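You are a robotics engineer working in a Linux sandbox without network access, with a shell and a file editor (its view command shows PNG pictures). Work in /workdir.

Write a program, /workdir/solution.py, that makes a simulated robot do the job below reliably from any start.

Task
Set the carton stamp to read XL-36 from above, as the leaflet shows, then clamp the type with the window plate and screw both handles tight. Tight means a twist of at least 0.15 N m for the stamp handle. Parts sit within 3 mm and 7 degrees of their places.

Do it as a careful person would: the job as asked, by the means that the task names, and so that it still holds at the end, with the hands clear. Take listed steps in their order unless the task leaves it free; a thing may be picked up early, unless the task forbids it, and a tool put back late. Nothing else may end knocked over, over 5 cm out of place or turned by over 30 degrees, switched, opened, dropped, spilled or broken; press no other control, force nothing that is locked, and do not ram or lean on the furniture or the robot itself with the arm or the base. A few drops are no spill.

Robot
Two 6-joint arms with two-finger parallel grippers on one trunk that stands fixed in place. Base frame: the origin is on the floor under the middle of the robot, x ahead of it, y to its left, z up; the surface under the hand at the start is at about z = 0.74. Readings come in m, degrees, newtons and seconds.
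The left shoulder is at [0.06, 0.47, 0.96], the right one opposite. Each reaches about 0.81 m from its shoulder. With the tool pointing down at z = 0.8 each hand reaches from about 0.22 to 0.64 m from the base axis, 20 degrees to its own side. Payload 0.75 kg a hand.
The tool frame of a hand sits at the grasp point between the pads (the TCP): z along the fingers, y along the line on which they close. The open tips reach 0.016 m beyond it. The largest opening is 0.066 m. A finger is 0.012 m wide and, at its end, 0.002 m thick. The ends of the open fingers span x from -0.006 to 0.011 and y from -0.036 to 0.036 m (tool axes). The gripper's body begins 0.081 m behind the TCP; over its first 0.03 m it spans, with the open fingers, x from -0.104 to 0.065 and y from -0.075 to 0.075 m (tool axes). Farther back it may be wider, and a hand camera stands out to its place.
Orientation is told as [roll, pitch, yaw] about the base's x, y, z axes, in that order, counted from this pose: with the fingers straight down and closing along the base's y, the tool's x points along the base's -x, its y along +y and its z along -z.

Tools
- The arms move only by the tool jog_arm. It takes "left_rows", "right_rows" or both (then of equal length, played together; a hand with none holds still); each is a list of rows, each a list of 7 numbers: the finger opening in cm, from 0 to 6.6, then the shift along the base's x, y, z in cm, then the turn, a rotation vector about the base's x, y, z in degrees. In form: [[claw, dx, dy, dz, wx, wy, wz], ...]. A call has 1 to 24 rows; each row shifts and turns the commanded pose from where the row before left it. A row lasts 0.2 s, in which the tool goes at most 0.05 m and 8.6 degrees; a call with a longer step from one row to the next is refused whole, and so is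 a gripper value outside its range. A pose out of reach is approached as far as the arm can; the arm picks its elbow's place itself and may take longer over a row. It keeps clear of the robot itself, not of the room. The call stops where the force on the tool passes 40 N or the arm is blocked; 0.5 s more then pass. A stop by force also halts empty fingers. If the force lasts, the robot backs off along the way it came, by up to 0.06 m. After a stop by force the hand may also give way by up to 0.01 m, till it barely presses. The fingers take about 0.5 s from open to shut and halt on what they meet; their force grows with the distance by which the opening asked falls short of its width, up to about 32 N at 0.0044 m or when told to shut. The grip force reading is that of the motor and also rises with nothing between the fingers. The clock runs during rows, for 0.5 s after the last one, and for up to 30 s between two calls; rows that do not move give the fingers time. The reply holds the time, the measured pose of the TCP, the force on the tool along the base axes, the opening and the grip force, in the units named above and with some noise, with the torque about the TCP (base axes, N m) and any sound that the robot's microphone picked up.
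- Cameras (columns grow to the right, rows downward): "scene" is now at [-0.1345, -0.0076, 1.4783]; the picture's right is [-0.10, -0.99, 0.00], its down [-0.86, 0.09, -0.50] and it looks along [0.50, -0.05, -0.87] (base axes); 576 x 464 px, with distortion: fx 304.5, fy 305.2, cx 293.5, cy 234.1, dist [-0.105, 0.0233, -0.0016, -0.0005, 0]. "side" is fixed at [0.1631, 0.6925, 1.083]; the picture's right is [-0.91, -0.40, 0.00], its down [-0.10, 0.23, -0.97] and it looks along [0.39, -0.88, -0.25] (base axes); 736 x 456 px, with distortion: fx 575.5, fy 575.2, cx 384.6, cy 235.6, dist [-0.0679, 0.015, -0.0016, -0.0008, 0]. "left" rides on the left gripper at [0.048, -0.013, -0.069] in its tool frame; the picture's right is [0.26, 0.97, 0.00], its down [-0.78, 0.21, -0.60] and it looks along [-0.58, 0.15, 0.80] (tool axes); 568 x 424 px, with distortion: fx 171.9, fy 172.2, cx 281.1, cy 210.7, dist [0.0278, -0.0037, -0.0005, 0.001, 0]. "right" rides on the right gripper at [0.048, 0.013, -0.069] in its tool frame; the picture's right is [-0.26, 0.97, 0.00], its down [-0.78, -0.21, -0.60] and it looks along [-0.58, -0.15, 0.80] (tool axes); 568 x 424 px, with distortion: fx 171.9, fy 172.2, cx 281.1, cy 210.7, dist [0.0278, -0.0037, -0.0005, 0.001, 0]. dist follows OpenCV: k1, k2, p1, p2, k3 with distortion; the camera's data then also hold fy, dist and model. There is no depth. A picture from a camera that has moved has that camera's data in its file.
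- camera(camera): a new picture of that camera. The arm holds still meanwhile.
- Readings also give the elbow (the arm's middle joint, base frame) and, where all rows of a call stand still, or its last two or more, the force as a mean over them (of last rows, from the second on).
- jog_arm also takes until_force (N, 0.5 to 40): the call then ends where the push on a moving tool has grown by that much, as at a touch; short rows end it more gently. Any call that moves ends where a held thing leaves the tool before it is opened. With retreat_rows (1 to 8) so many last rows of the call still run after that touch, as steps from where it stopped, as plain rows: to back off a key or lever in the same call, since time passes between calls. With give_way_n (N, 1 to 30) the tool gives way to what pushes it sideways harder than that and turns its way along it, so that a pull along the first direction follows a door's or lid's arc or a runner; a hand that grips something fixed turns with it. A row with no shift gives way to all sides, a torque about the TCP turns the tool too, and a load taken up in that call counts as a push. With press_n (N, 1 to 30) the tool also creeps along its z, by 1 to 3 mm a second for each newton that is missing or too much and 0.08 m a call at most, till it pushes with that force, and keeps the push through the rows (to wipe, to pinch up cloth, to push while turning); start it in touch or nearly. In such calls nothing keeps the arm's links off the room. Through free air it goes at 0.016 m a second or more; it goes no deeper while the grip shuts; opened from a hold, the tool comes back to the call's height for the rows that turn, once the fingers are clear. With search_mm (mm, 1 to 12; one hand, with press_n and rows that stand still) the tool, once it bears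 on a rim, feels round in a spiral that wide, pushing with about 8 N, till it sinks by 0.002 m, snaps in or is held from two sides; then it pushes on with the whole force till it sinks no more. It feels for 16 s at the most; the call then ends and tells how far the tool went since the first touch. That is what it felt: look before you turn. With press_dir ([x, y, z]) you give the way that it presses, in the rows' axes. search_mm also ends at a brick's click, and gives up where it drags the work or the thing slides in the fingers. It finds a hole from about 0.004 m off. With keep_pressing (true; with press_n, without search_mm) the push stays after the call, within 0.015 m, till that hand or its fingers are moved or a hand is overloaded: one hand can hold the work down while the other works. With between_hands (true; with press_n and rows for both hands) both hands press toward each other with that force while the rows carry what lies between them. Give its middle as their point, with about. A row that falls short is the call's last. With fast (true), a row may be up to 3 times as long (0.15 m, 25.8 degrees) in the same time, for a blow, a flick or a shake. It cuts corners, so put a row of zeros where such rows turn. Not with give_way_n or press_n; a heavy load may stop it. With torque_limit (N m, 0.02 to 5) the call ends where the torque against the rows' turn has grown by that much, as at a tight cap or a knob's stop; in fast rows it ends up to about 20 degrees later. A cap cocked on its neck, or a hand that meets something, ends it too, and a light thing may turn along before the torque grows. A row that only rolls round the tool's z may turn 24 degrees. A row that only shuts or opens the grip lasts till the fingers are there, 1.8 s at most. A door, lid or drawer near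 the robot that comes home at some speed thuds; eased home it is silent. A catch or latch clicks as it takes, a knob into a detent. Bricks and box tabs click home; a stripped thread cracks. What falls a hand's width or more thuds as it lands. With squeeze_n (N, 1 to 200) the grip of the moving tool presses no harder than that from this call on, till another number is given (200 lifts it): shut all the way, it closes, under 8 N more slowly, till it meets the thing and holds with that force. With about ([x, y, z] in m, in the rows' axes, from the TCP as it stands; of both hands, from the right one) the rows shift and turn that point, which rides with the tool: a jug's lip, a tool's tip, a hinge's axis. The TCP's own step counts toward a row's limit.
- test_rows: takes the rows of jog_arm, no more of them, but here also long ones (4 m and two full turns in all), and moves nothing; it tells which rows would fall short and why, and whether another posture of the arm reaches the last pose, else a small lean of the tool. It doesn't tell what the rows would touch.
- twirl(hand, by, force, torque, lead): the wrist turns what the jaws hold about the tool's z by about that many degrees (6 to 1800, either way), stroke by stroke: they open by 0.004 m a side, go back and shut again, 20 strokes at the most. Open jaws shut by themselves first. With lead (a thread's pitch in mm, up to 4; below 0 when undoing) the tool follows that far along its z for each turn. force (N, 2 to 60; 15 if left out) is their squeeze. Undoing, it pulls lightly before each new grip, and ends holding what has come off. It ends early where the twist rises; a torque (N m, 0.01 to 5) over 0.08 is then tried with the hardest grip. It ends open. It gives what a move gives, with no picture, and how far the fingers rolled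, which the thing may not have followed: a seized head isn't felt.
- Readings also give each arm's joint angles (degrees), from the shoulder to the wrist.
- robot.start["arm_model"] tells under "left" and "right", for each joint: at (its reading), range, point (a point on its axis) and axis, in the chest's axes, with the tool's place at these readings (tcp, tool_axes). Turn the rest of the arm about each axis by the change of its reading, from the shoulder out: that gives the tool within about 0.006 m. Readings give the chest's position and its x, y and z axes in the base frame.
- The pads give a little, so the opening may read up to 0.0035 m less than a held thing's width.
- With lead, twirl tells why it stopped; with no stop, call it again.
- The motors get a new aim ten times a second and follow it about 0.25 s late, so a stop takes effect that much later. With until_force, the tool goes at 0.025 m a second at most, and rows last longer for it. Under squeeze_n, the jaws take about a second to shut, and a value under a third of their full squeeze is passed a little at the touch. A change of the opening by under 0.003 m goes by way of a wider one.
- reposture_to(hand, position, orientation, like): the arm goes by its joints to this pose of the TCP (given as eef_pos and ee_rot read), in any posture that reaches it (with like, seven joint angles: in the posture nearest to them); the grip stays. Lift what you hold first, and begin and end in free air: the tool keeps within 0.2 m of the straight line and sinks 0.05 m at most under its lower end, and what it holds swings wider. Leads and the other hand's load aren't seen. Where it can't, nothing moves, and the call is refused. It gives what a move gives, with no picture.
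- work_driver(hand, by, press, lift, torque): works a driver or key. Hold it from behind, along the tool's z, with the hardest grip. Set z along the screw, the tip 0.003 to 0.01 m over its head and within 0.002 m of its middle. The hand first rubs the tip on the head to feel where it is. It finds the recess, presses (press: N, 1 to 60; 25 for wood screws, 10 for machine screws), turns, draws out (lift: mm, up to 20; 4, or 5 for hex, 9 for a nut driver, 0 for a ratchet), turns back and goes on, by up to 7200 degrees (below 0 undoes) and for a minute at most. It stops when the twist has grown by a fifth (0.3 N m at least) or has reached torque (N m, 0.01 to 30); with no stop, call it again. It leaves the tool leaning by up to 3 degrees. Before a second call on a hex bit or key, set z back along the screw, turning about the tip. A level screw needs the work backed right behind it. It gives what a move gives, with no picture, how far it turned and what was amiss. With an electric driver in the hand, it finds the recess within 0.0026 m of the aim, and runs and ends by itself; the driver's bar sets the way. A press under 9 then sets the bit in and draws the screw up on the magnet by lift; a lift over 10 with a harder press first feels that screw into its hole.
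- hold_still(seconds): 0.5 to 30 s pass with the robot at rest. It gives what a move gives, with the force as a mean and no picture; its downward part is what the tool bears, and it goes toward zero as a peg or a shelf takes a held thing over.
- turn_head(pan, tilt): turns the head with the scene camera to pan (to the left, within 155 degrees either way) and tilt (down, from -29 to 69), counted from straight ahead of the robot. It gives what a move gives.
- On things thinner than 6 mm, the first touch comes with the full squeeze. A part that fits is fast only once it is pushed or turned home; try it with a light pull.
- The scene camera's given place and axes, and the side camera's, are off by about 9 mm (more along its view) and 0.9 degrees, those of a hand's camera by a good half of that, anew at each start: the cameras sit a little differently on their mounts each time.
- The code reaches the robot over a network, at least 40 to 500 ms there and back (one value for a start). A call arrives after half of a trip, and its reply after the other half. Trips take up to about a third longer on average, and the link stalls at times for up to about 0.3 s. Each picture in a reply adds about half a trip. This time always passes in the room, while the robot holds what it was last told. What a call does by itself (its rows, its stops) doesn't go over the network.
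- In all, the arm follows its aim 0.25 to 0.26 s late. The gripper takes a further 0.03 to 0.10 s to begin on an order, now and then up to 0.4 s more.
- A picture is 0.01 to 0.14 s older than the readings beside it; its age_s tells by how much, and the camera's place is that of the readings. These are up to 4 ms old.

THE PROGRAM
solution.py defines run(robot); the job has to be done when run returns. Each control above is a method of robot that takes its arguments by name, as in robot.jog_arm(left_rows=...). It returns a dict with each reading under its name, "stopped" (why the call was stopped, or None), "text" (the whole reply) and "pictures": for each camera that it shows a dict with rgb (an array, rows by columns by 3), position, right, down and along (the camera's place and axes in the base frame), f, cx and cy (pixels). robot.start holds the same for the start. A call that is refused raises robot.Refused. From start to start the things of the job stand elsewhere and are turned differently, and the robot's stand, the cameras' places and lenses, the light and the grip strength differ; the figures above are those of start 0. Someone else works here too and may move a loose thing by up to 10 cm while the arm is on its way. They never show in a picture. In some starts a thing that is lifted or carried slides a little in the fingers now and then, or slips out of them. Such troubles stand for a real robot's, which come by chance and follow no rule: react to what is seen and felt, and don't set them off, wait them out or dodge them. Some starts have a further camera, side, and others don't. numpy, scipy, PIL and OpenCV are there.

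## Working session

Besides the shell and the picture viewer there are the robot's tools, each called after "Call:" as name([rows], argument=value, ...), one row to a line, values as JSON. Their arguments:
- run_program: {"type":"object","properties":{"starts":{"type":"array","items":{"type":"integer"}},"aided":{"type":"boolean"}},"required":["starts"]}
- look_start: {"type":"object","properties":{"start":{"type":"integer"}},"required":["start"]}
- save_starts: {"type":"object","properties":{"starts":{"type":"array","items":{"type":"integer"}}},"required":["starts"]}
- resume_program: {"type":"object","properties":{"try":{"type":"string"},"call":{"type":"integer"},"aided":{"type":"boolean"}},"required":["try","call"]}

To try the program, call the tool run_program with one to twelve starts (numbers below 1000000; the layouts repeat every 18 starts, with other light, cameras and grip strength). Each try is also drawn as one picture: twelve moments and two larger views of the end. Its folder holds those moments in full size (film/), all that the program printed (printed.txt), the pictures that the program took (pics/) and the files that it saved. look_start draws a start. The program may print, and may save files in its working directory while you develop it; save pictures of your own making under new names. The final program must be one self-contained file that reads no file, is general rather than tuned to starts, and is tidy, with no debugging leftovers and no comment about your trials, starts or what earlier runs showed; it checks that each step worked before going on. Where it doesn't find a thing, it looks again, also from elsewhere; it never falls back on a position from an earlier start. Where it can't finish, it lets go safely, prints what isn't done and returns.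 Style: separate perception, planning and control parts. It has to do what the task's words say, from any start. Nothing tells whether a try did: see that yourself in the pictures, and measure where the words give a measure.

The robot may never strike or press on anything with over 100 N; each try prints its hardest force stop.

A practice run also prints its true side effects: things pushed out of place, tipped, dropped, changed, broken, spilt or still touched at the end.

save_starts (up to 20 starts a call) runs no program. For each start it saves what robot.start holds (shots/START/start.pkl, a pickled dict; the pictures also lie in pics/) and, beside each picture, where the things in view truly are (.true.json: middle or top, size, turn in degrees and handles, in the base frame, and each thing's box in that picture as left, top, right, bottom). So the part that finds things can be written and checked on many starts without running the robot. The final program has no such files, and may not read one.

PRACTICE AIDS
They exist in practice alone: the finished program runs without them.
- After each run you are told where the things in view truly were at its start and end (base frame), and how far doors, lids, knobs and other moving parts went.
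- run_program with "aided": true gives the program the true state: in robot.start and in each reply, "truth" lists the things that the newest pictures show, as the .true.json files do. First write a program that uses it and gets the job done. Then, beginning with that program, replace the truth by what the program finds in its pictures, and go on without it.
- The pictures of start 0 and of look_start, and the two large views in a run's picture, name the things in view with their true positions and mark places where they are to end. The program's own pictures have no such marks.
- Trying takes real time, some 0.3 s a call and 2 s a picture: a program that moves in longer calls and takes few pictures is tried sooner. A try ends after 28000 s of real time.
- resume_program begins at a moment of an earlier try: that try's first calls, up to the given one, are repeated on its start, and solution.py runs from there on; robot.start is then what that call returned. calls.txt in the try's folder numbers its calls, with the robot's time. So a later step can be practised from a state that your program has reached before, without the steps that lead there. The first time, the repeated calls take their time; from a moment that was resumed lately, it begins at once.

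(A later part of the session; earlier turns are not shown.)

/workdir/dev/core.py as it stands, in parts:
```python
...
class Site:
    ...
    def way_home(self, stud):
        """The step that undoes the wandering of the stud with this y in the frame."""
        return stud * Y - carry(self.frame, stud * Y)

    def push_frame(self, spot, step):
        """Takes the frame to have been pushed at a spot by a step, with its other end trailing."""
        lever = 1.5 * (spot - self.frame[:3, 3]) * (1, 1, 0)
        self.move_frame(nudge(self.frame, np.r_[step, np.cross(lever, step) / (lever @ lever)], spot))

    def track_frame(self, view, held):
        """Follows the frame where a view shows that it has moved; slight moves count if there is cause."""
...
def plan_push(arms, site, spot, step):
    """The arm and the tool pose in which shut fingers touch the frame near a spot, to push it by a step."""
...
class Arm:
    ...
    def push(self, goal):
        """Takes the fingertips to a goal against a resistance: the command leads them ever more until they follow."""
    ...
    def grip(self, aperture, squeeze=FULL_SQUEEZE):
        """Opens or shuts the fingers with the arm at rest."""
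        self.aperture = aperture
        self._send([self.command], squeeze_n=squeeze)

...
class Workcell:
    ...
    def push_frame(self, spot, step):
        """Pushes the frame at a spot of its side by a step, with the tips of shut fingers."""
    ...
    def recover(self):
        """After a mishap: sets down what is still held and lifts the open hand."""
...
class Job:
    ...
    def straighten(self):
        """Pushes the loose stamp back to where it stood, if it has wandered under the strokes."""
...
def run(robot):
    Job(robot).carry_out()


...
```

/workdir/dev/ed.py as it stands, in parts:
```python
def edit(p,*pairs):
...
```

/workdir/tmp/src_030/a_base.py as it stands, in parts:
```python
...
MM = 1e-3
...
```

```bash
cd /workdir; cp -r src tmp/src_031; cat > tmp/e.py <<'EOF'
import sys; sys.path.insert(0,'/workdir/dev')
from ed import edit
edit('f_planner',(('\n\ndef plan_push(',None),''))
edit('g_control',('    LONGEST_LEAD = 35 * MM\n',''),(('    def push(self, goal):','    def grip('),''))
edit('h_workcell',(('    def push_frame(','    def recover('),''))
edit('d_parts',(('    def way_home(','    def track_frame('),''))
edit('i_job',(('\n    def straighten(','\n\ndef run('),''),('        return steps + [("setting the stamp back where it stood", self.straighten)]','        return steps'))
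EOF
python tmp/e.py; grep -n "HALF_SIZE" src/*.py; cat src/a_base.py src/b_models.py
```

```text
src/b_models.py:186:    HALF_SIZE = np.array([27, 90, 0]) * MM
"""Sets the carton stamp to XL-36, lays the window plate on it and screws both handles tight.

Lengths are in metres and angles in radians. Poses are 4x4 matrices, in the board frame unless
said otherwise: its origin lies on the board under the middle of the stamp frame, x points away
from the robot, y to the left and z up.
"""
import itertools
from functools import partial
from operator import itemgetter
from typing import NamedTuple

import cv2
import numpy as np
from scipy.spatial import ConvexHull
from scipy.spatial.transform import Rotation

MM = 1e-3
DEG = np.pi / 180
X, Y, Z = np.eye(3)
NO_POINTS, NO_SOLIDS = np.zeros((0, 3)), np.zeros((0, 12, 4))
SCORE = itemgetter(0)


class Trouble(Exception):
    """An action went wrong; it may be tried again."""


class Lost(Exception):
    """Something cannot be found, although all places have been searched."""


# ======================================================================================
# Geometry
# ======================================================================================

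def unit(vectors):
    return vectors / (np.linalg.norm(vectors, axis=-1, keepdims=True) + 1e-12)


def wrap(angle):
    return (angle + np.pi) % (2 * np.pi) - np.pi


def shift(vector):
    """Pure translation, for one vector or many."""
    vector = np.asarray(vector, float)
    pose = np.tile(np.eye(4), vector.shape[:-1] + (1, 1))
    pose[..., :3, 3] = vector
    return pose


def spin(axis, angle):
    """Pure rotation about a unit axis, for one angle or many."""
    angle = np.asarray(angle, float)[..., None, None]
    cross = np.zeros((4, 4))
    cross[:3, :3] = [[0, -axis[2], axis[1]], [axis[2], 0, -axis[0]], [-axis[1], axis[0], 0]]
    return np.eye(4) + np.sin(angle) * cross + (1 - np.cos(angle)) * (cross @ cross)


def invert(pose):
    result = np.zeros_like(pose)
    result[..., :3, :3] = np.swapaxes(pose[..., :3, :3], -1, -2)
    result[..., :3, 3] = -(result[..., :3, :3] @ pose[..., :3, 3:])[..., 0]
    result[..., 3, 3] = 1
    return result


def turn_of(pose):
    """The rotation of a pose alone."""
    return shift(-pose[:3, 3]) @ pose


def levelled(pose):
    """The pose with its yaw and its place in the plane z = 0 alone."""
    return shift(pose[:3, 3] * (1, 1, 0)) @ spin(Z, np.arctan2(pose[1, 0], pose[0, 0]))


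def carry(pose, points):
    """The points, taken along by one pose or by each of many."""
    if pose.ndim == 2:
        return points @ pose[:3, :3].T + pose[:3, 3]
    return points @ np.swapaxes(pose[..., :3, :3], -1, -2) + pose[..., None, :3, 3]


def nudge(pose, step, pivot=None):
    """The pose, shifted by step[:3] and turned by step[3:] about a pivot or its own origin."""
    pivot = pose[:3, 3] if pivot is None else pivot
    motion = np.eye(4)
    motion[:3, :3] = cv2.Rodrigues(np.array(step[3:], float))[0]
    motion[:3, 3] = pivot + step[:3] - motion[:3, :3] @ pivot
    return motion @ pose


def gap(goal, pose, pivot=None):
    """The step for which nudge() takes the pose to the goal."""
    pivot = pose[:3, 3] if pivot is None else pivot
    motion = goal @ invert(pose)
    return np.r_[carry(motion, pivot) - pivot, Rotation.from_matrix(motion[:3, :3]).as_rotvec()]


def spreads(position, angle):
    """Six spreads from one or three in millimetres and one or three in degrees."""
    return np.r_[np.ones(3) * position * MM, np.ones(3) * angle * DEG]


def box(xs, ys, zs):
    """Corners of a box whose bounds are given in millimetres."""
    return np.array(list(itertools.product(xs, ys, zs)), float) * MM


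def post(rings, sides=8):
    """Corners of an upright post with these (radius, height) rings, given in millimetres."""
    return np.array([(radius * np.cos(angle), radius * np.sin(angle), height) for radius, height in rings
                     for angle in np.arange(sides) * 2 * np.pi / sides]) * MM


def upright(axis):
    """The shortest rotation that points an axis straight up."""
    axis = unit(np.array(axis, float))
    return spin(unit(np.cross(axis, Z) + 1e-6 * X), np.arccos(axis[2]))


def solids_of(pieces):
    """The bounding planes of convex pieces, twelve to a piece."""
    faces = [np.unique(ConvexHull(piece).equations.round(7), axis=0) for piece in pieces]
    return np.array([np.resize(planes, (12, 4)) for planes in faces])


def skin_of(pieces, spacing):
    """Points spread over the faces of convex pieces, one to a cell of the given size."""
    points = list(pieces)
    for piece in pieces:
        for triangle in piece[ConvexHull(piece).simplices]:
            count = int(np.linalg.norm(triangle - np.roll(triangle, 1, 0), axis=1).max() / spacing) + 1
            shares = [(a, b, count - a - b) for a in range(count + 1) for b in range(count + 1 - a)]
            points.append(np.array(shares) / count @ triangle)
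    points = np.vstack(points)
    kept = np.unique(np.round(points / spacing), axis=0, return_index=True)[1]
    return np.unique(np.vstack(list(pieces) + [points[kept]]), axis=0)


def distances(solids, points):
    """A lower bound of each point's distance from each solid; negative inside."""
    heights = points @ solids[..., :3].reshape(-1, 3).T + solids[..., 3].ravel()
    return heights.reshape(points.shape[:-1] + solids.shape[:2]).max(-1)


def screened(solids, eye, points, reach=1.0):
    """Whether a solid lies on the line of sight from the eye to each point."""
    if not len(solids) or not len(points):
        return np.zeros(len(points), bool)
    at_eye = (solids[..., :3] @ eye + solids[..., 3] + 0.3 * MM).astype(np.float32)
    slopes = (points - eye) @ solids[..., :3].reshape(-1, 3).T + 1e-12
    slopes = slopes.astype(np.float32).reshape((len(points),) + solids.shape[:2])
    crossings = -at_eye / slopes
    enter = np.where(slopes < 0, crossings, 0).max(-1)
    leave = np.where(slopes > 0, crossings, reach).min(-1)
    return (enter < np.minimum(leave, reach)).any(-1)


def placed(solids, pose, margin=0.0):
    """The solids in a pose, grown by a margin."""
    return solids @ invert(pose) - (0, 0, 0, margin)
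# ======================================================================================
# Models: the arms, the board and the parts
# ======================================================================================

TABLE_HEIGHT = 0.74
BOARD_THICKNESS = 11 * MM
BOARD_X, BOARD_Y = (-140, 180), (-245, 245)
FRAME_TOP, SLOT_LENGTH = 18 * MM, 94.5 * MM
TYPE_TOP = 32 * MM
PLATE_TOP = 37 * MM
STUD_TOP, STUD_Y = 49 * MM, 70 * MM
THREAD_START, THREAD_PITCH = 43 * MM, 1 * MM
HANDLE_HEIGHT, BULB_HEIGHT, BULB_RADIUS = 49 * MM, 33 * MM, 16 * MM
WIDEST_OPENING = 66 * MM
HALO = 2.5 * MM
EMPTY_SOCKETS = [(-65, 205, 20.3), (15, 205, 18), (95, 205, 19), (-65, -140, 12.7), (-65, -205, 22)]
SPARE_TYPES = [(-65, 140, 16.8), (15, 140, 23.4), (95, 140, 25)]


class Chain:
    """One arm's nominal kinematics, from its shoulder to the tool."""

    UPPER = np.array([0.05955, 0, 0.3])
    FOREARM, WRIST = 0.3, 0.19974
    LEAST_BEND = 11.5 * DEG
    MASSES = [(1, 0.79, (0.043, 0, 0.216)), (2, 0.32, (0, 0, 0.105)), (3, 0.41, (0, 0, 0.252)),
              (4, 0.115, (0, 0, 0.047)), (5, 0.42, (-0.034, 0, 0.095)), (5, 0.17, (0, 0, 0.15))]

    def __init__(self, sign):
        self.sign = sign
        self.axes = [sign * Z, Y, Y, sign * Z, Y, sign * Z]
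        self.links = shift([0 * Z, 0 * Z, self.UPPER, 0 * Z, self.FOREARM * Z, 0 * Z])

    def frames(self, joints):
        """The frame of each joint and, last, that of the tool."""
        frames, frame = [], np.eye(4)
        for link, axis, angle in zip(self.links, self.axes, np.moveaxis(joints, -1, 0)):
            frame = frame @ link @ spin(axis, angle)
            frames.append(frame)
        return frames + [frame @ shift(self.WRIST * Z)]

    def tool(self, joints):
        return self.frames(joints)[-1]

    def joints(self, tool):
        """Joint angles with the elbow up and never quite straight; the wrist may fall short."""
        wrist = tool[..., :3, 3] - self.WRIST * tool[..., :3, 2]
        upper, crook = np.linalg.norm(self.UPPER), np.arctan2(self.UPPER[0], self.UPPER[2])
        cosine = ((wrist ** 2).sum(-1) - upper ** 2 - self.FOREARM ** 2) / (2 * upper * self.FOREARM)
        bend = np.arccos(np.clip(cosine, -1, np.cos(self.LEAST_BEND)))
        waist = np.arctan2(wrist[..., 1], wrist[..., 0])
        lean = (np.arctan2(np.hypot(wrist[..., 0], wrist[..., 1]), wrist[..., 2])
                - np.arctan2(self.FOREARM * np.sin(bend), upper + self.FOREARM * np.cos(bend)))
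        rest = spin(Y, -lean - bend) @ spin(Z, -waist) @ tool
        return np.stack([self.sign * waist, lean - crook, bend + crook,
                         self.sign * np.arctan2(rest[..., 1, 2], rest[..., 0, 2]),
                         np.arccos(np.clip(rest[..., 2, 2], -1, 1)),
                         self.sign * np.arctan2(rest[..., 2, 1], -rest[..., 2, 0])], -1)

    def jacobian(self, joints, point, base=np.eye(4)):
        """How each joint shifts a point of the tool and turns the tool."""
        frames = base @ np.array(self.frames(joints))
        axes = np.array([frame[:3, :3] @ axis for frame, axis in zip(frames, self.axes)])
        return np.c_[np.cross(axes, carry(frames[-1], point) - frames[:6, :3, 3]), axes].T

    def loads(self, joints):
        """The torque of the arm's own weight on each joint."""
        frames = self.frames(joints)
        torques = np.zeros(np.shape(joints))
        for link, mass, centre in self.MASSES:
            place = frames[link][..., :3, :3] @ np.array(centre) + frames[link][..., :3, 3]
            for joint in range(link + 1):
                axis = frames[joint][..., :3, :3] @ self.axes[joint]
                lever = place - frames[joint][..., :3, 3]
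                torques[..., joint] -= 9.81 * mass * (axis[..., 0] * lever[..., 1]
                                                      - axis[..., 1] * lever[..., 0])
        return torques


class Outline:
    """Points on the edges of a thing, with the step to the next one and the brighter side."""

    def __init__(self, points, steps, brighter=None):
        self.points, self.steps = points, steps
        self.brighter = np.zeros_like(points) if brighter is None else brighter

    @classmethod
    def along(cls, segments, spacing, brighter=None):
        points, steps, owners = [], [], []
        for index, (start, end) in enumerate(np.array(segments, float)):
            count = max(1, round(np.linalg.norm(end - start) / spacing))
            points.extend(start + np.outer(np.arange(count) + 0.5, end - start) / count)
            steps.extend([(end - start) / count] * count)
            owners.extend([index] * count)
        return cls(np.array(points), np.array(steps),
                   None if brighter is None else np.array(brighter)[owners])

    def __getitem__(self, chosen):
        return Outline(self.points[chosen], self.steps[chosen], self.brighter[chosen])

    def carried(self, pose):
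        return Outline(carry(pose, self.points), self.steps @ pose[:3, :3].T, self.brighter @ pose[:3, :3].T)

    def __add__(self, other):
        return Outline(np.vstack([self.points, other.points]), np.vstack([self.steps, other.steps]),
                       np.vstack([self.brighter, other.brighter]))


def ring(xs, ys, z):
    """The four sides of a level rectangle, given in millimetres."""
    corners = box(xs, ys, [z])[[0, 1, 3, 2]]
    return list(zip(corners, np.roll(corners, 1, axis=0)))


def uprights(xs, ys, zs):
    return list(box(xs, ys, zs).reshape(4, 2, 3))


def walls(outer_x, outer_y, inner_x, inner_y, zs):
    """The four boxes that make a rectangular rim."""
    return [box((outer_x[0], inner_x[0]), outer_y, zs), box((inner_x[1], outer_x[1]), outer_y, zs),
            box(outer_x, (outer_y[0], inner_y[0]), zs), box(outer_x, (inner_y[1], outer_y[1]), zs)]


def both(half, middle=0):
    return middle - half, middle + half


class Hand:
    """The shape of a hand in its tool frame."""

    SECTIONS = [((-1.5, 9.5), (0, 2.6), 15.5), ((-16, 17.5), (0, 19.5), -25),
                ((-25, 28), (0, 31), -48), ((-20, 22), (0, 31), -78)]
    TIP = np.array([4, 0, 15.5]) * MM

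    def __init__(self, sign):
        sections = [box(xs, ys, [z]) for xs, ys, z in self.SECTIONS]
        self.finger = [np.vstack(pair) for pair in zip(sections, sections[1:])]
        body = [box(both(18), both(75), (-92, -81)), box(both(32), both(75), (-103, -92)),
                box((30, 68), both(14, 13 * sign), (-100, -68)),
                box((-115, -30), both(24), (-137, -95)), box((-35, 30), both(35), (-230, -100))]
        finger = np.vstack([skin_of(self.finger[:1], 5 * MM), skin_of(self.finger[1:], 10 * MM)])
        body = skin_of(body, 16 * MM)
        self._skin = np.vstack([finger, finger * (1, -1, 1), body])
        self._sides = np.outer(np.repeat([0.5, -0.5, 0], [len(finger), len(finger), len(body)]), Y)
        self.margins = np.interp(self._skin[:, 2], [-0.08, -0.02, 0.01], [7 * MM, 2 * MM, 0])
        self.extremes = ConvexHull(self._skin[:, ::2]).vertices

    def skin(self, opening):
        return self._skin + opening * self._sides

    def in_sight(self, opening):
        """The pieces that the hand's own camera sees: the fingers and their rail."""
        pieces = [piece + opening / 2 * Y for piece in self.finger]
        return pieces + [piece * (1, -1, 1) for piece in pieces] + [box((-40, -5), both(80), (-100, -75))]


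class Fingertips:
    """The edges of the empty fingers that a hand's camera sees against the background."""

    solids = ()

    def __init__(self, opening):
        far, near, outer, far_root, outer_root = np.array(
            [(-1.1, 0, 15.5), (9.3, 0, 15.5), (8.4, 2.6, 15.5), (-13.3, 3.3, -18),
             (15.6, 16.6, -18)]) * MM + opening / 2 * Y
        segments = np.array([(far, near), (near, outer), (far, far_root), (outer, outer_root)])
        brighter = np.array([Z, Z, -X - Y, X + Y])
        mirror = (1, -1, 1)
        self.edges = Outline.along(np.vstack([segments, segments * mirror]), 1.2 * MM,
                                   np.vstack([brighter, brighter * mirror]))

    def outline(self, eye):
        return self.edges


def rim_edges(sides, outside, spacing):
    """The outline of a rectangle round the origin, brighter outside it (1) or inside (-1)."""
    return Outline.along(sides, spacing, [outside * unit((start + end) * (1, 1, 0)) for start, end in sides])


class Frame:
    """The blue frame of the stamp, with its slot and its two studs. It stands loose on the board."""

    OUTER, SLOT = (both(27), both(90)), (both(10.5), both(47.2))
    HALF_SIZE = np.array([27, 90, 0]) * MM

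    def __init__(self):
        self.pieces = (walls(*self.OUTER, *self.SLOT, (0, 18))
                       + [post([(3.2, 18), (3.2, 49)]) + y * Y for y in both(STUD_Y)])
        self.solids = self.bulk = solids_of(self.pieces)
        self.mouth = box(*self.SLOT, [18])
        self.edges, self.faces = prism_edges(self.OUTER[0], [(90, 2), (90, 18), (-90, 18), (-90, 2)], 3 * MM)
        self.slot_edges = rim_edges(ring(*self.SLOT, 18), 1, 3 * MM)

    def outline(self, eye):
        return silhouette(self.edges, self.faces, eye) + self.slot_edges

    @classmethod
    def covers(cls, points):
        """Whether each point, given in the frame's own axes, is over its blue top."""
        outer, slot = ((abs(points[..., :2]) < np.array(sides)[:, 1] * MM).all(-1)
                       for sides in (cls.OUTER, cls.SLOT))
        return outer & ~slot


class Board:
    """The board with everything that is fixed to it."""

    def __init__(self):
        rests = [((85, 155), both(5, y)) for y in (-17, -123)]
        rims = [(both(15, x), both(width / 2 + 5, y), both(11, x), both(width / 2 + 1, y))
                for x, y, width in EMPTY_SOCKETS + SPARE_TYPES]
        spares = [box(both(half, x), both(width / 2, y), zs)
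                  for x, y, width in SPARE_TYPES for half, zs in ((10, (0, 18)), (16, (18, 32)))]
        sides = [np.vstack([side, np.array(side) - BOARD_THICKNESS * Z]) for side in ring(BOARD_X, BOARD_Y, 0)]
        leaflet = np.vstack([box((192, 420), both(255), [-11]), box((322, 420), both(255), [270])])
        self.rests = [box(*rest, (0, 10)) for rest in rests]
        self.lookalikes = spares + [leaflet]
        self.wooden = sides + [box(*rim[:2], (0, 8.3)) for rim in rims] + self.rests
        self.solids = self.bulk = solids_of([box(BOARD_X, BOARD_Y, (-30, 0))] + self.rests + spares
                                            + [piece for rim in rims for piece in walls(*rim, (0, 8.3))])
        self.surroundings = solids_of([leaflet, box(both(900), both(900), (-90, -11))])
        wooden = ([side for rest in rests for side in ring(*rest, 10)]
                  + [side for rim in rims for side in ring(*rim[2:], 8.3) + ring(*rim[:2], 8.3)])
        self.edges = Outline.along(wooden, 5 * MM) + rim_edges(ring(BOARD_X, BOARD_Y, 0), -1, 5 * MM)

    def outline(self, eye):
        return self.edges

    @staticmethod
    def covers(points, margin=0.0):
        x, y = points[..., 0], points[..., 1]
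        return ((x > BOARD_X[0] * MM - margin) & (x < BOARD_X[1] * MM + margin)
                & (abs(y) < BOARD_Y[1] * MM + margin))

    @staticmethod
    def near(points):
        """Whether each point is over the part of the table on which loose things may lie."""
        return (points[..., 0] > -0.33) & (points[..., 0] < 0.26) & (abs(points[..., 1]) < 0.55)

    @classmethod
    def ground(cls, points):
        """The height of the board or of the table under each point."""
        return np.where(cls.covers(points), 0.0, -BOARD_THICKNESS)


class Unglared:
    """A shape without the top of its outline when seen at a glancing angle, at which glare may hide it."""

    def __init__(self, shape):
        self.shape, self.solids, self.top = shape, shape.solids, shape.corners[:, 2].max()

    def outline(self, eye):
        outline = self.shape.outline(eye)
        glancing = -0.1 < unit(eye - self.top * Z)[2] < 0.5
        return outline[outline.points[:, 2] < 0.9 * self.top] if glancing else outline


class Assembly:
    """Some (shape, pose) members, taken as one thing; its riders only hide parts of it."""

    def __init__(self, members, riders=()):
        self.members = members
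        self.solids = np.concatenate([placed(shape.solids, pose) for shape, pose in members]
                                     + [placed(shape.solids, pose, HALO) for shape, pose in riders])

    def outline(self, eye):
        first, *others = [shape.outline(carry(invert(pose), eye)).carried(pose) for shape, pose in self.members]
        return sum(others, first)


class Landmarks(Assembly):
    """The board together with the frame in a given pose on it."""

    def __init__(self, frame):
        super().__init__([(BOARD, np.eye(4)), (FRAME, frame)])
        self.frame = frame

    def support(self, points):
        """The height of the ground, the frame or the plate's rests under each point."""
        heights = np.where(FRAME.covers(carry(invert(self.frame), points)), FRAME_TOP, BOARD.ground(points))
        for rest in BOARD.rests:
            over = ((points[..., :2] > rest[0, :2]) & (points[..., :2] < rest[-1, :2])).all(-1)
            heights = np.where(over, rest[-1, 2], heights)
        return heights

    def colour_chart(self):
        """Points on and round the board, and how warm the colour at each of them is."""
        around = np.mgrid[-0.2:0.19:0.014, -0.31:0.31:0.014, 0:1].reshape(3, -1).T
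        around = around[(abs(carry(invert(self.frame), around)[:, :2]) > (0.045, 0.11)).any(1)]
        close = np.mgrid[-0.045:0.046:0.006, -0.108:0.11:0.006, 0.017:1].reshape(3, -1).T
        return (np.vstack([around, carry(self.frame, close)]),
                np.r_[BOARD.covers(around), np.where(FRAME.covers(close), -2.0, 1.0)])


class Grip(NamedTuple):
    """A closing axis, the point between the pads and how far the fingertips pass that point."""

    axis: np.ndarray
    point: np.ndarray
    width: float
    overreach: float
    weakness: float = 0.0


class Shape:
    """A kind of loose part, in its own frame: z is up and 0 at its foot when it is in its place.

    Its ups are the directions that may point up when it rests on level ground, its leanings those
    when it does not. Its berth is the oval of free ground that it needs to be set down.
    """

    strokes = ()

    def __init__(self, name, colour, pieces, ups, leanings, grips, turns):
        self.name, self.colour, self.pieces, self.grips, self.turns = name, colour, pieces, grips, turns
        self.corners = np.vstack(pieces)
        self.centre = (self.corners.min(0) + self.corners.max(0)) / 2
        self.solids = self.bulk = solids_of([piece[::len(piece) // 16 or 1] for piece in pieces])
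        self.skin = skin_of(pieces, 6 * MM)
        self.berth = np.linalg.norm(self.corners - self.centre, axis=1).max() + 14 * MM
        self.rests = [self.resting(upright(up), np.zeros(3)) for up in ups]
        self.leanings = [upright(up) @ shift(-self.centre) for up in leanings]
        self.yaws = [np.arange(0, 360 / len(turns) if up is Z else 360, 12) * DEG for up in ups]

    def resting(self, turn, spot):
        """The pose with this turn that has its middle over the spot and its lowest point level with it."""
        middle, lowest = carry(turn, self.centre), carry(turn, self.corners)[:, 2].min()
        return shift(spot - (middle[0], middle[1], lowest)) @ turn


class Type(Shape):
    """A T-shaped type with a white sign on its head; it reads along x."""

    STROKE = 3.6 * MM

    def __init__(self, name, width, strokes, turns=(0,)):
        xs = both(width / 2)
        head, stem, rubber = box(xs, both(16), (18, 32)), box(xs, both(10), (2, 18)), box(xs, both(8.7), (0, 2))
        aslant = [(0, side * np.sin(68 * DEG), np.cos(68 * DEG)) for side in (1, -1)]
        leanings = [way for way in itertools.product(range(-2, 3), repeat=3) if np.abs(way).max() == 2]
        super().__init__(name, "dark", [head, stem, rubber], [Z, X, -X, *aslant, -Z], leanings,
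                         [Grip(Y, 23.5 * MM * Z, 32 * MM, 1 * MM), Grip(X, 21 * MM * Z, width * MM, 4 * MM),
                          Grip(Z, 16 * MM * Z, 32 * MM, 2 * MM)], turns)
        self.width, self.seen_pieces = width * MM, [head, stem]
        self.strokes = [np.c_[np.reshape(stroke, (-1, 2)) * MM, np.full(len(stroke) // 2, TYPE_TOP)]
                        for stroke in strokes]
        half = [(10, 2), (10, 18), (16, 18), (16, 32)]
        self.edges, self.faces = prism_edges(xs, half + [(-y, z) for y, z in half[::-1]], 1.2 * MM)
        self.sign = self._sign_outline()

    def _sign_outline(self):
        middle = Outline.along([pair for stroke in self.strokes for pair in zip(stroke, stroke[1:])], 0.4 * MM)
        ends = np.array([stroke[end] for stroke in self.strokes for end in (0, -1)])
        across = unit(np.cross(middle.steps[1::3], Z))
        fan = spin(Z, np.arange(10) * 36 * DEG)[:, :3, 0]
        outward = np.vstack([across, -across, np.tile(fan, (len(ends), 1))])
        points = np.vstack([middle.points[1::3]] * 2 + [np.repeat(ends, 10, 0)]) + outward * self.STROKE / 2
        room = np.linalg.norm(points[:, None] - middle.points, axis=-1).min(1)
        return Outline(points, 1.2 * MM * np.cross(outward, Z), -outward)[room > 0.47 * self.STROKE]

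    def outline(self, eye):
        edges = silhouette(self.edges, self.faces, eye)
        return edges + self.sign if unit(eye - TYPE_TOP * Z)[2] > 0.2 else edges


class Handle(Shape):
    """A pear-shaped wooden knob with a threaded hole in its foot."""

    PROFILE = [(10.45, 0), (10.35, 5), (10.8, 10), (12.35, 16), (16, 26.5), (16, 39.5), (12.8, 45.5), (6, 49)]
    CORE = [(9.6, 0), (10, 11), (14.9, 26.5), (14.9, 39.5), (12, 45.5)]

    def __init__(self):
        pieces = [post(rings, 16) for rings in zip(self.PROFILE, self.PROFILE[1:])]
        super().__init__("handle", "orange", pieces, [Z, (np.sin(78 * DEG), 0, np.cos(78 * DEG)), X],
                         spin(Y, np.arange(0, 181, 15) * DEG)[:, :3, 2],
                         [Grip(Y, BULB_HEIGHT * Z, 2 * BULB_RADIUS, 8 * MM)], np.arange(24) * 15 * DEG)
        self.seen_pieces = pieces
        self.solids = solids_of([post(rings) for rings in zip(self.CORE, self.CORE[1:])])
        corners = np.array([(0, 0)] + self.PROFILE + [(0, 49)]) * MM
        normals = unit(np.diff(corners, axis=0)[:, ::-1] * (1, -1))
        rows = [(start + share * (end - start), normal)
                for start, end, normal in zip(corners[1:-2], corners[2:], normals[1:])
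                for share in np.arange(0.75 * MM, np.linalg.norm(end - start), 1.5 * MM) / np.linalg.norm(end - start)]
        self.flanks = np.array(rows)
        self.creases = np.array(list(zip(corners[1:-1], normals, normals[1:])))

    def outline(self, eye):
        def turned(profile, angles):
            return np.stack([profile[..., 0] * np.cos(angles), profile[..., 0] * np.sin(angles),
                             profile[..., 1] + 0 * angles], -1)

        angles = np.arange(48)[:, None] * 7.5 * DEG
        points, below, above = (turned(self.creases[:, part], angles).reshape(-1, 3) for part in range(3))
        creases = silhouette(Outline(points, np.cross(Z, points) * 7.5 * DEG), np.stack([below, above], 1), eye)
        places, normals = self.flanks[:, 0], self.flanks[:, 1]
        cosine = (((places - (0, eye[2])) * normals).sum(1) / (normals[:, 0] * np.hypot(*eye[:2]) + 1e-9))
        places, normals, half = places[abs(cosine) < 1], normals[abs(cosine) < 1], np.arccos(cosine[abs(cosine) < 1])
        angles = np.arctan2(eye[1], eye[0]) + np.array([half, -half])
        flanks = [turned(part, angles).reshape(-1, 3) for part in (places, normals[:, ::-1] * (-1.5 * MM, 1.5 * MM))]
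        return creases + Outline(*flanks)


class Plate(Shape):
    """The window plate, with a hole for a stud at either end."""

    def __init__(self):
        outer, window = (both(21), both(85)), (both(11.8), both(47.15))
        grips = [Grip(Y, np.array([x, y, z]) * MM, 37.8 * MM, 2.5 * MM, weakness) for y in both(66.1)
                 for x, z, weakness in ((0, 2.5, 0), (0, 5, 0.5), (0, 6, 3), (-5, 6, 3), (5, 6, 3))]
        grips += [Grip(X, np.array([0, y, z]) * MM, 42 * MM, 2.5 * MM, weakness)
                  for y, z, weakness in ((0, 2.5, 0), (-55, 2.5, 1), (55, 2.5, 1), (0, 6, 3), (-55, 6, 4), (55, 6, 4))]
        grips += [Grip(Z, np.array([x, y, 2.5]) * MM, 5 * MM, 2 * MM, 3) for x in both(15) for y in both(57) + both(78)]
        leanings = [(np.sin(roll), pitch, np.cos(roll)) for roll in np.arange(0, 85, 14) * DEG for pitch in (-0.2, 0, 0.2)]
        super().__init__("plate", "grey", walls(*outer, *window, (0, 5)), [Z], leanings, grips, (0, np.pi))
        self.berth = np.array([50, 110, 0]) * MM
        self.seen_pieces = self.pieces
        holes = [post([(3.7, 5)], 12) + y * Y for y in both(STUD_Y)]
        self.edges = Outline.along([side for rim in (outer, window) for z in (0, 5) for side in ring(*rim, z)]
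                                   + [side for hole in holes for side in zip(hole, np.roll(hole, 1, 0))], 2 * MM)

    def outline(self, eye):
        return self.edges


def prism_edges(xs, profile, spacing):
    """The edges of a prism along x, and the normals of the two faces at each of their points.

    Its profile is a counterclockwise list of (y, z); all measures are in millimetres.
    """
    ends = [np.array([(x, y, z) for y, z in profile]) * MM for x in xs]
    normals = unit(np.cross(np.roll(ends[0], -1, 0) - ends[0], X))
    sides = list(zip(*ends)) + [side for end in ends for side in zip(end, np.roll(end, -1, 0))]
    faces = list(zip(normals, np.roll(normals, 1, 0))) + [(normal, cap) for cap in (-X, X) for normal in normals]
    counts = [len(Outline.along([side], spacing).points) for side in sides]
    return Outline.along(sides, spacing), np.repeat(faces, counts, 0)


def silhouette(edges, faces, eye):
    """Those edges at which one face is turned to the eye and the other away."""
    return edges[np.einsum("pfi,pi->pf", faces, eye - edges.points).prod(1) < 0]


ROOM = solids_of([box((-400, 192), both(900), (600, 847))]
                 + [box((0, 1200), both(100, y), (600, 1600)) for y in both(740)])
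BOARD, FRAME, PLATE, HANDLE = Board(), Frame(), Plate(), Handle()
TYPES = [
    Type("X", 22, [(-7, 8, 7, -8), (-7, -8, 7, 8)], (0, np.pi)),
    Type("L", 18, [(-4.1, 8.1, -4.1, -7.9, 5, -7.9)]),
    Type("-", 12.7, [(-1.8, 0, 1.8, 0)], (0, np.pi)),
    Type("3", 18.9, [(-4.7, 5.4, -2.9, 7.3, 0, 8.1, 2.9, 7.3, 4.6, 4.8, 4, 2, 1.9, 0.5, -0.3, 0.2),
                     (-0.3, 0.2, 2.5, -0.2, 4.7, -2, 5.1, -4.5, 3.5, -7.1, 0, -8.1, -3.3, -7.2, -5.2, -5.2)]),
    Type("6", 20.3, [(3.9, 7.9, 1, 8, -2.4, 6.8, -5, 3.5, -6.2, -1, -6.1, -4, -4, -7, 0, -8, 4, -7, 6.2, -3.5,
                      5.2, 0, 2, 1.9, -1.5, 2, -4.7, 0.3, -6.1, -2.5)]),
]
SPARES = [
    Type("2", 16.8, [(-4.2, 4.2, -2.8, 7, 0, 8, 2.8, 7, 4.1, 3.8, 2.8, 0.2, -4.2, -8, 4.3, -8)]),
    Type("4", 23.4, [(3.8, -8.1, 3.8, 8.1, -7.5, -3.2, 7.5, -3.2)]),
    Type("M", 25, [(-8.7, -8, -8.7, 8, 0, -2.2, 8.7, 8, 8.7, -8)]),
]
```

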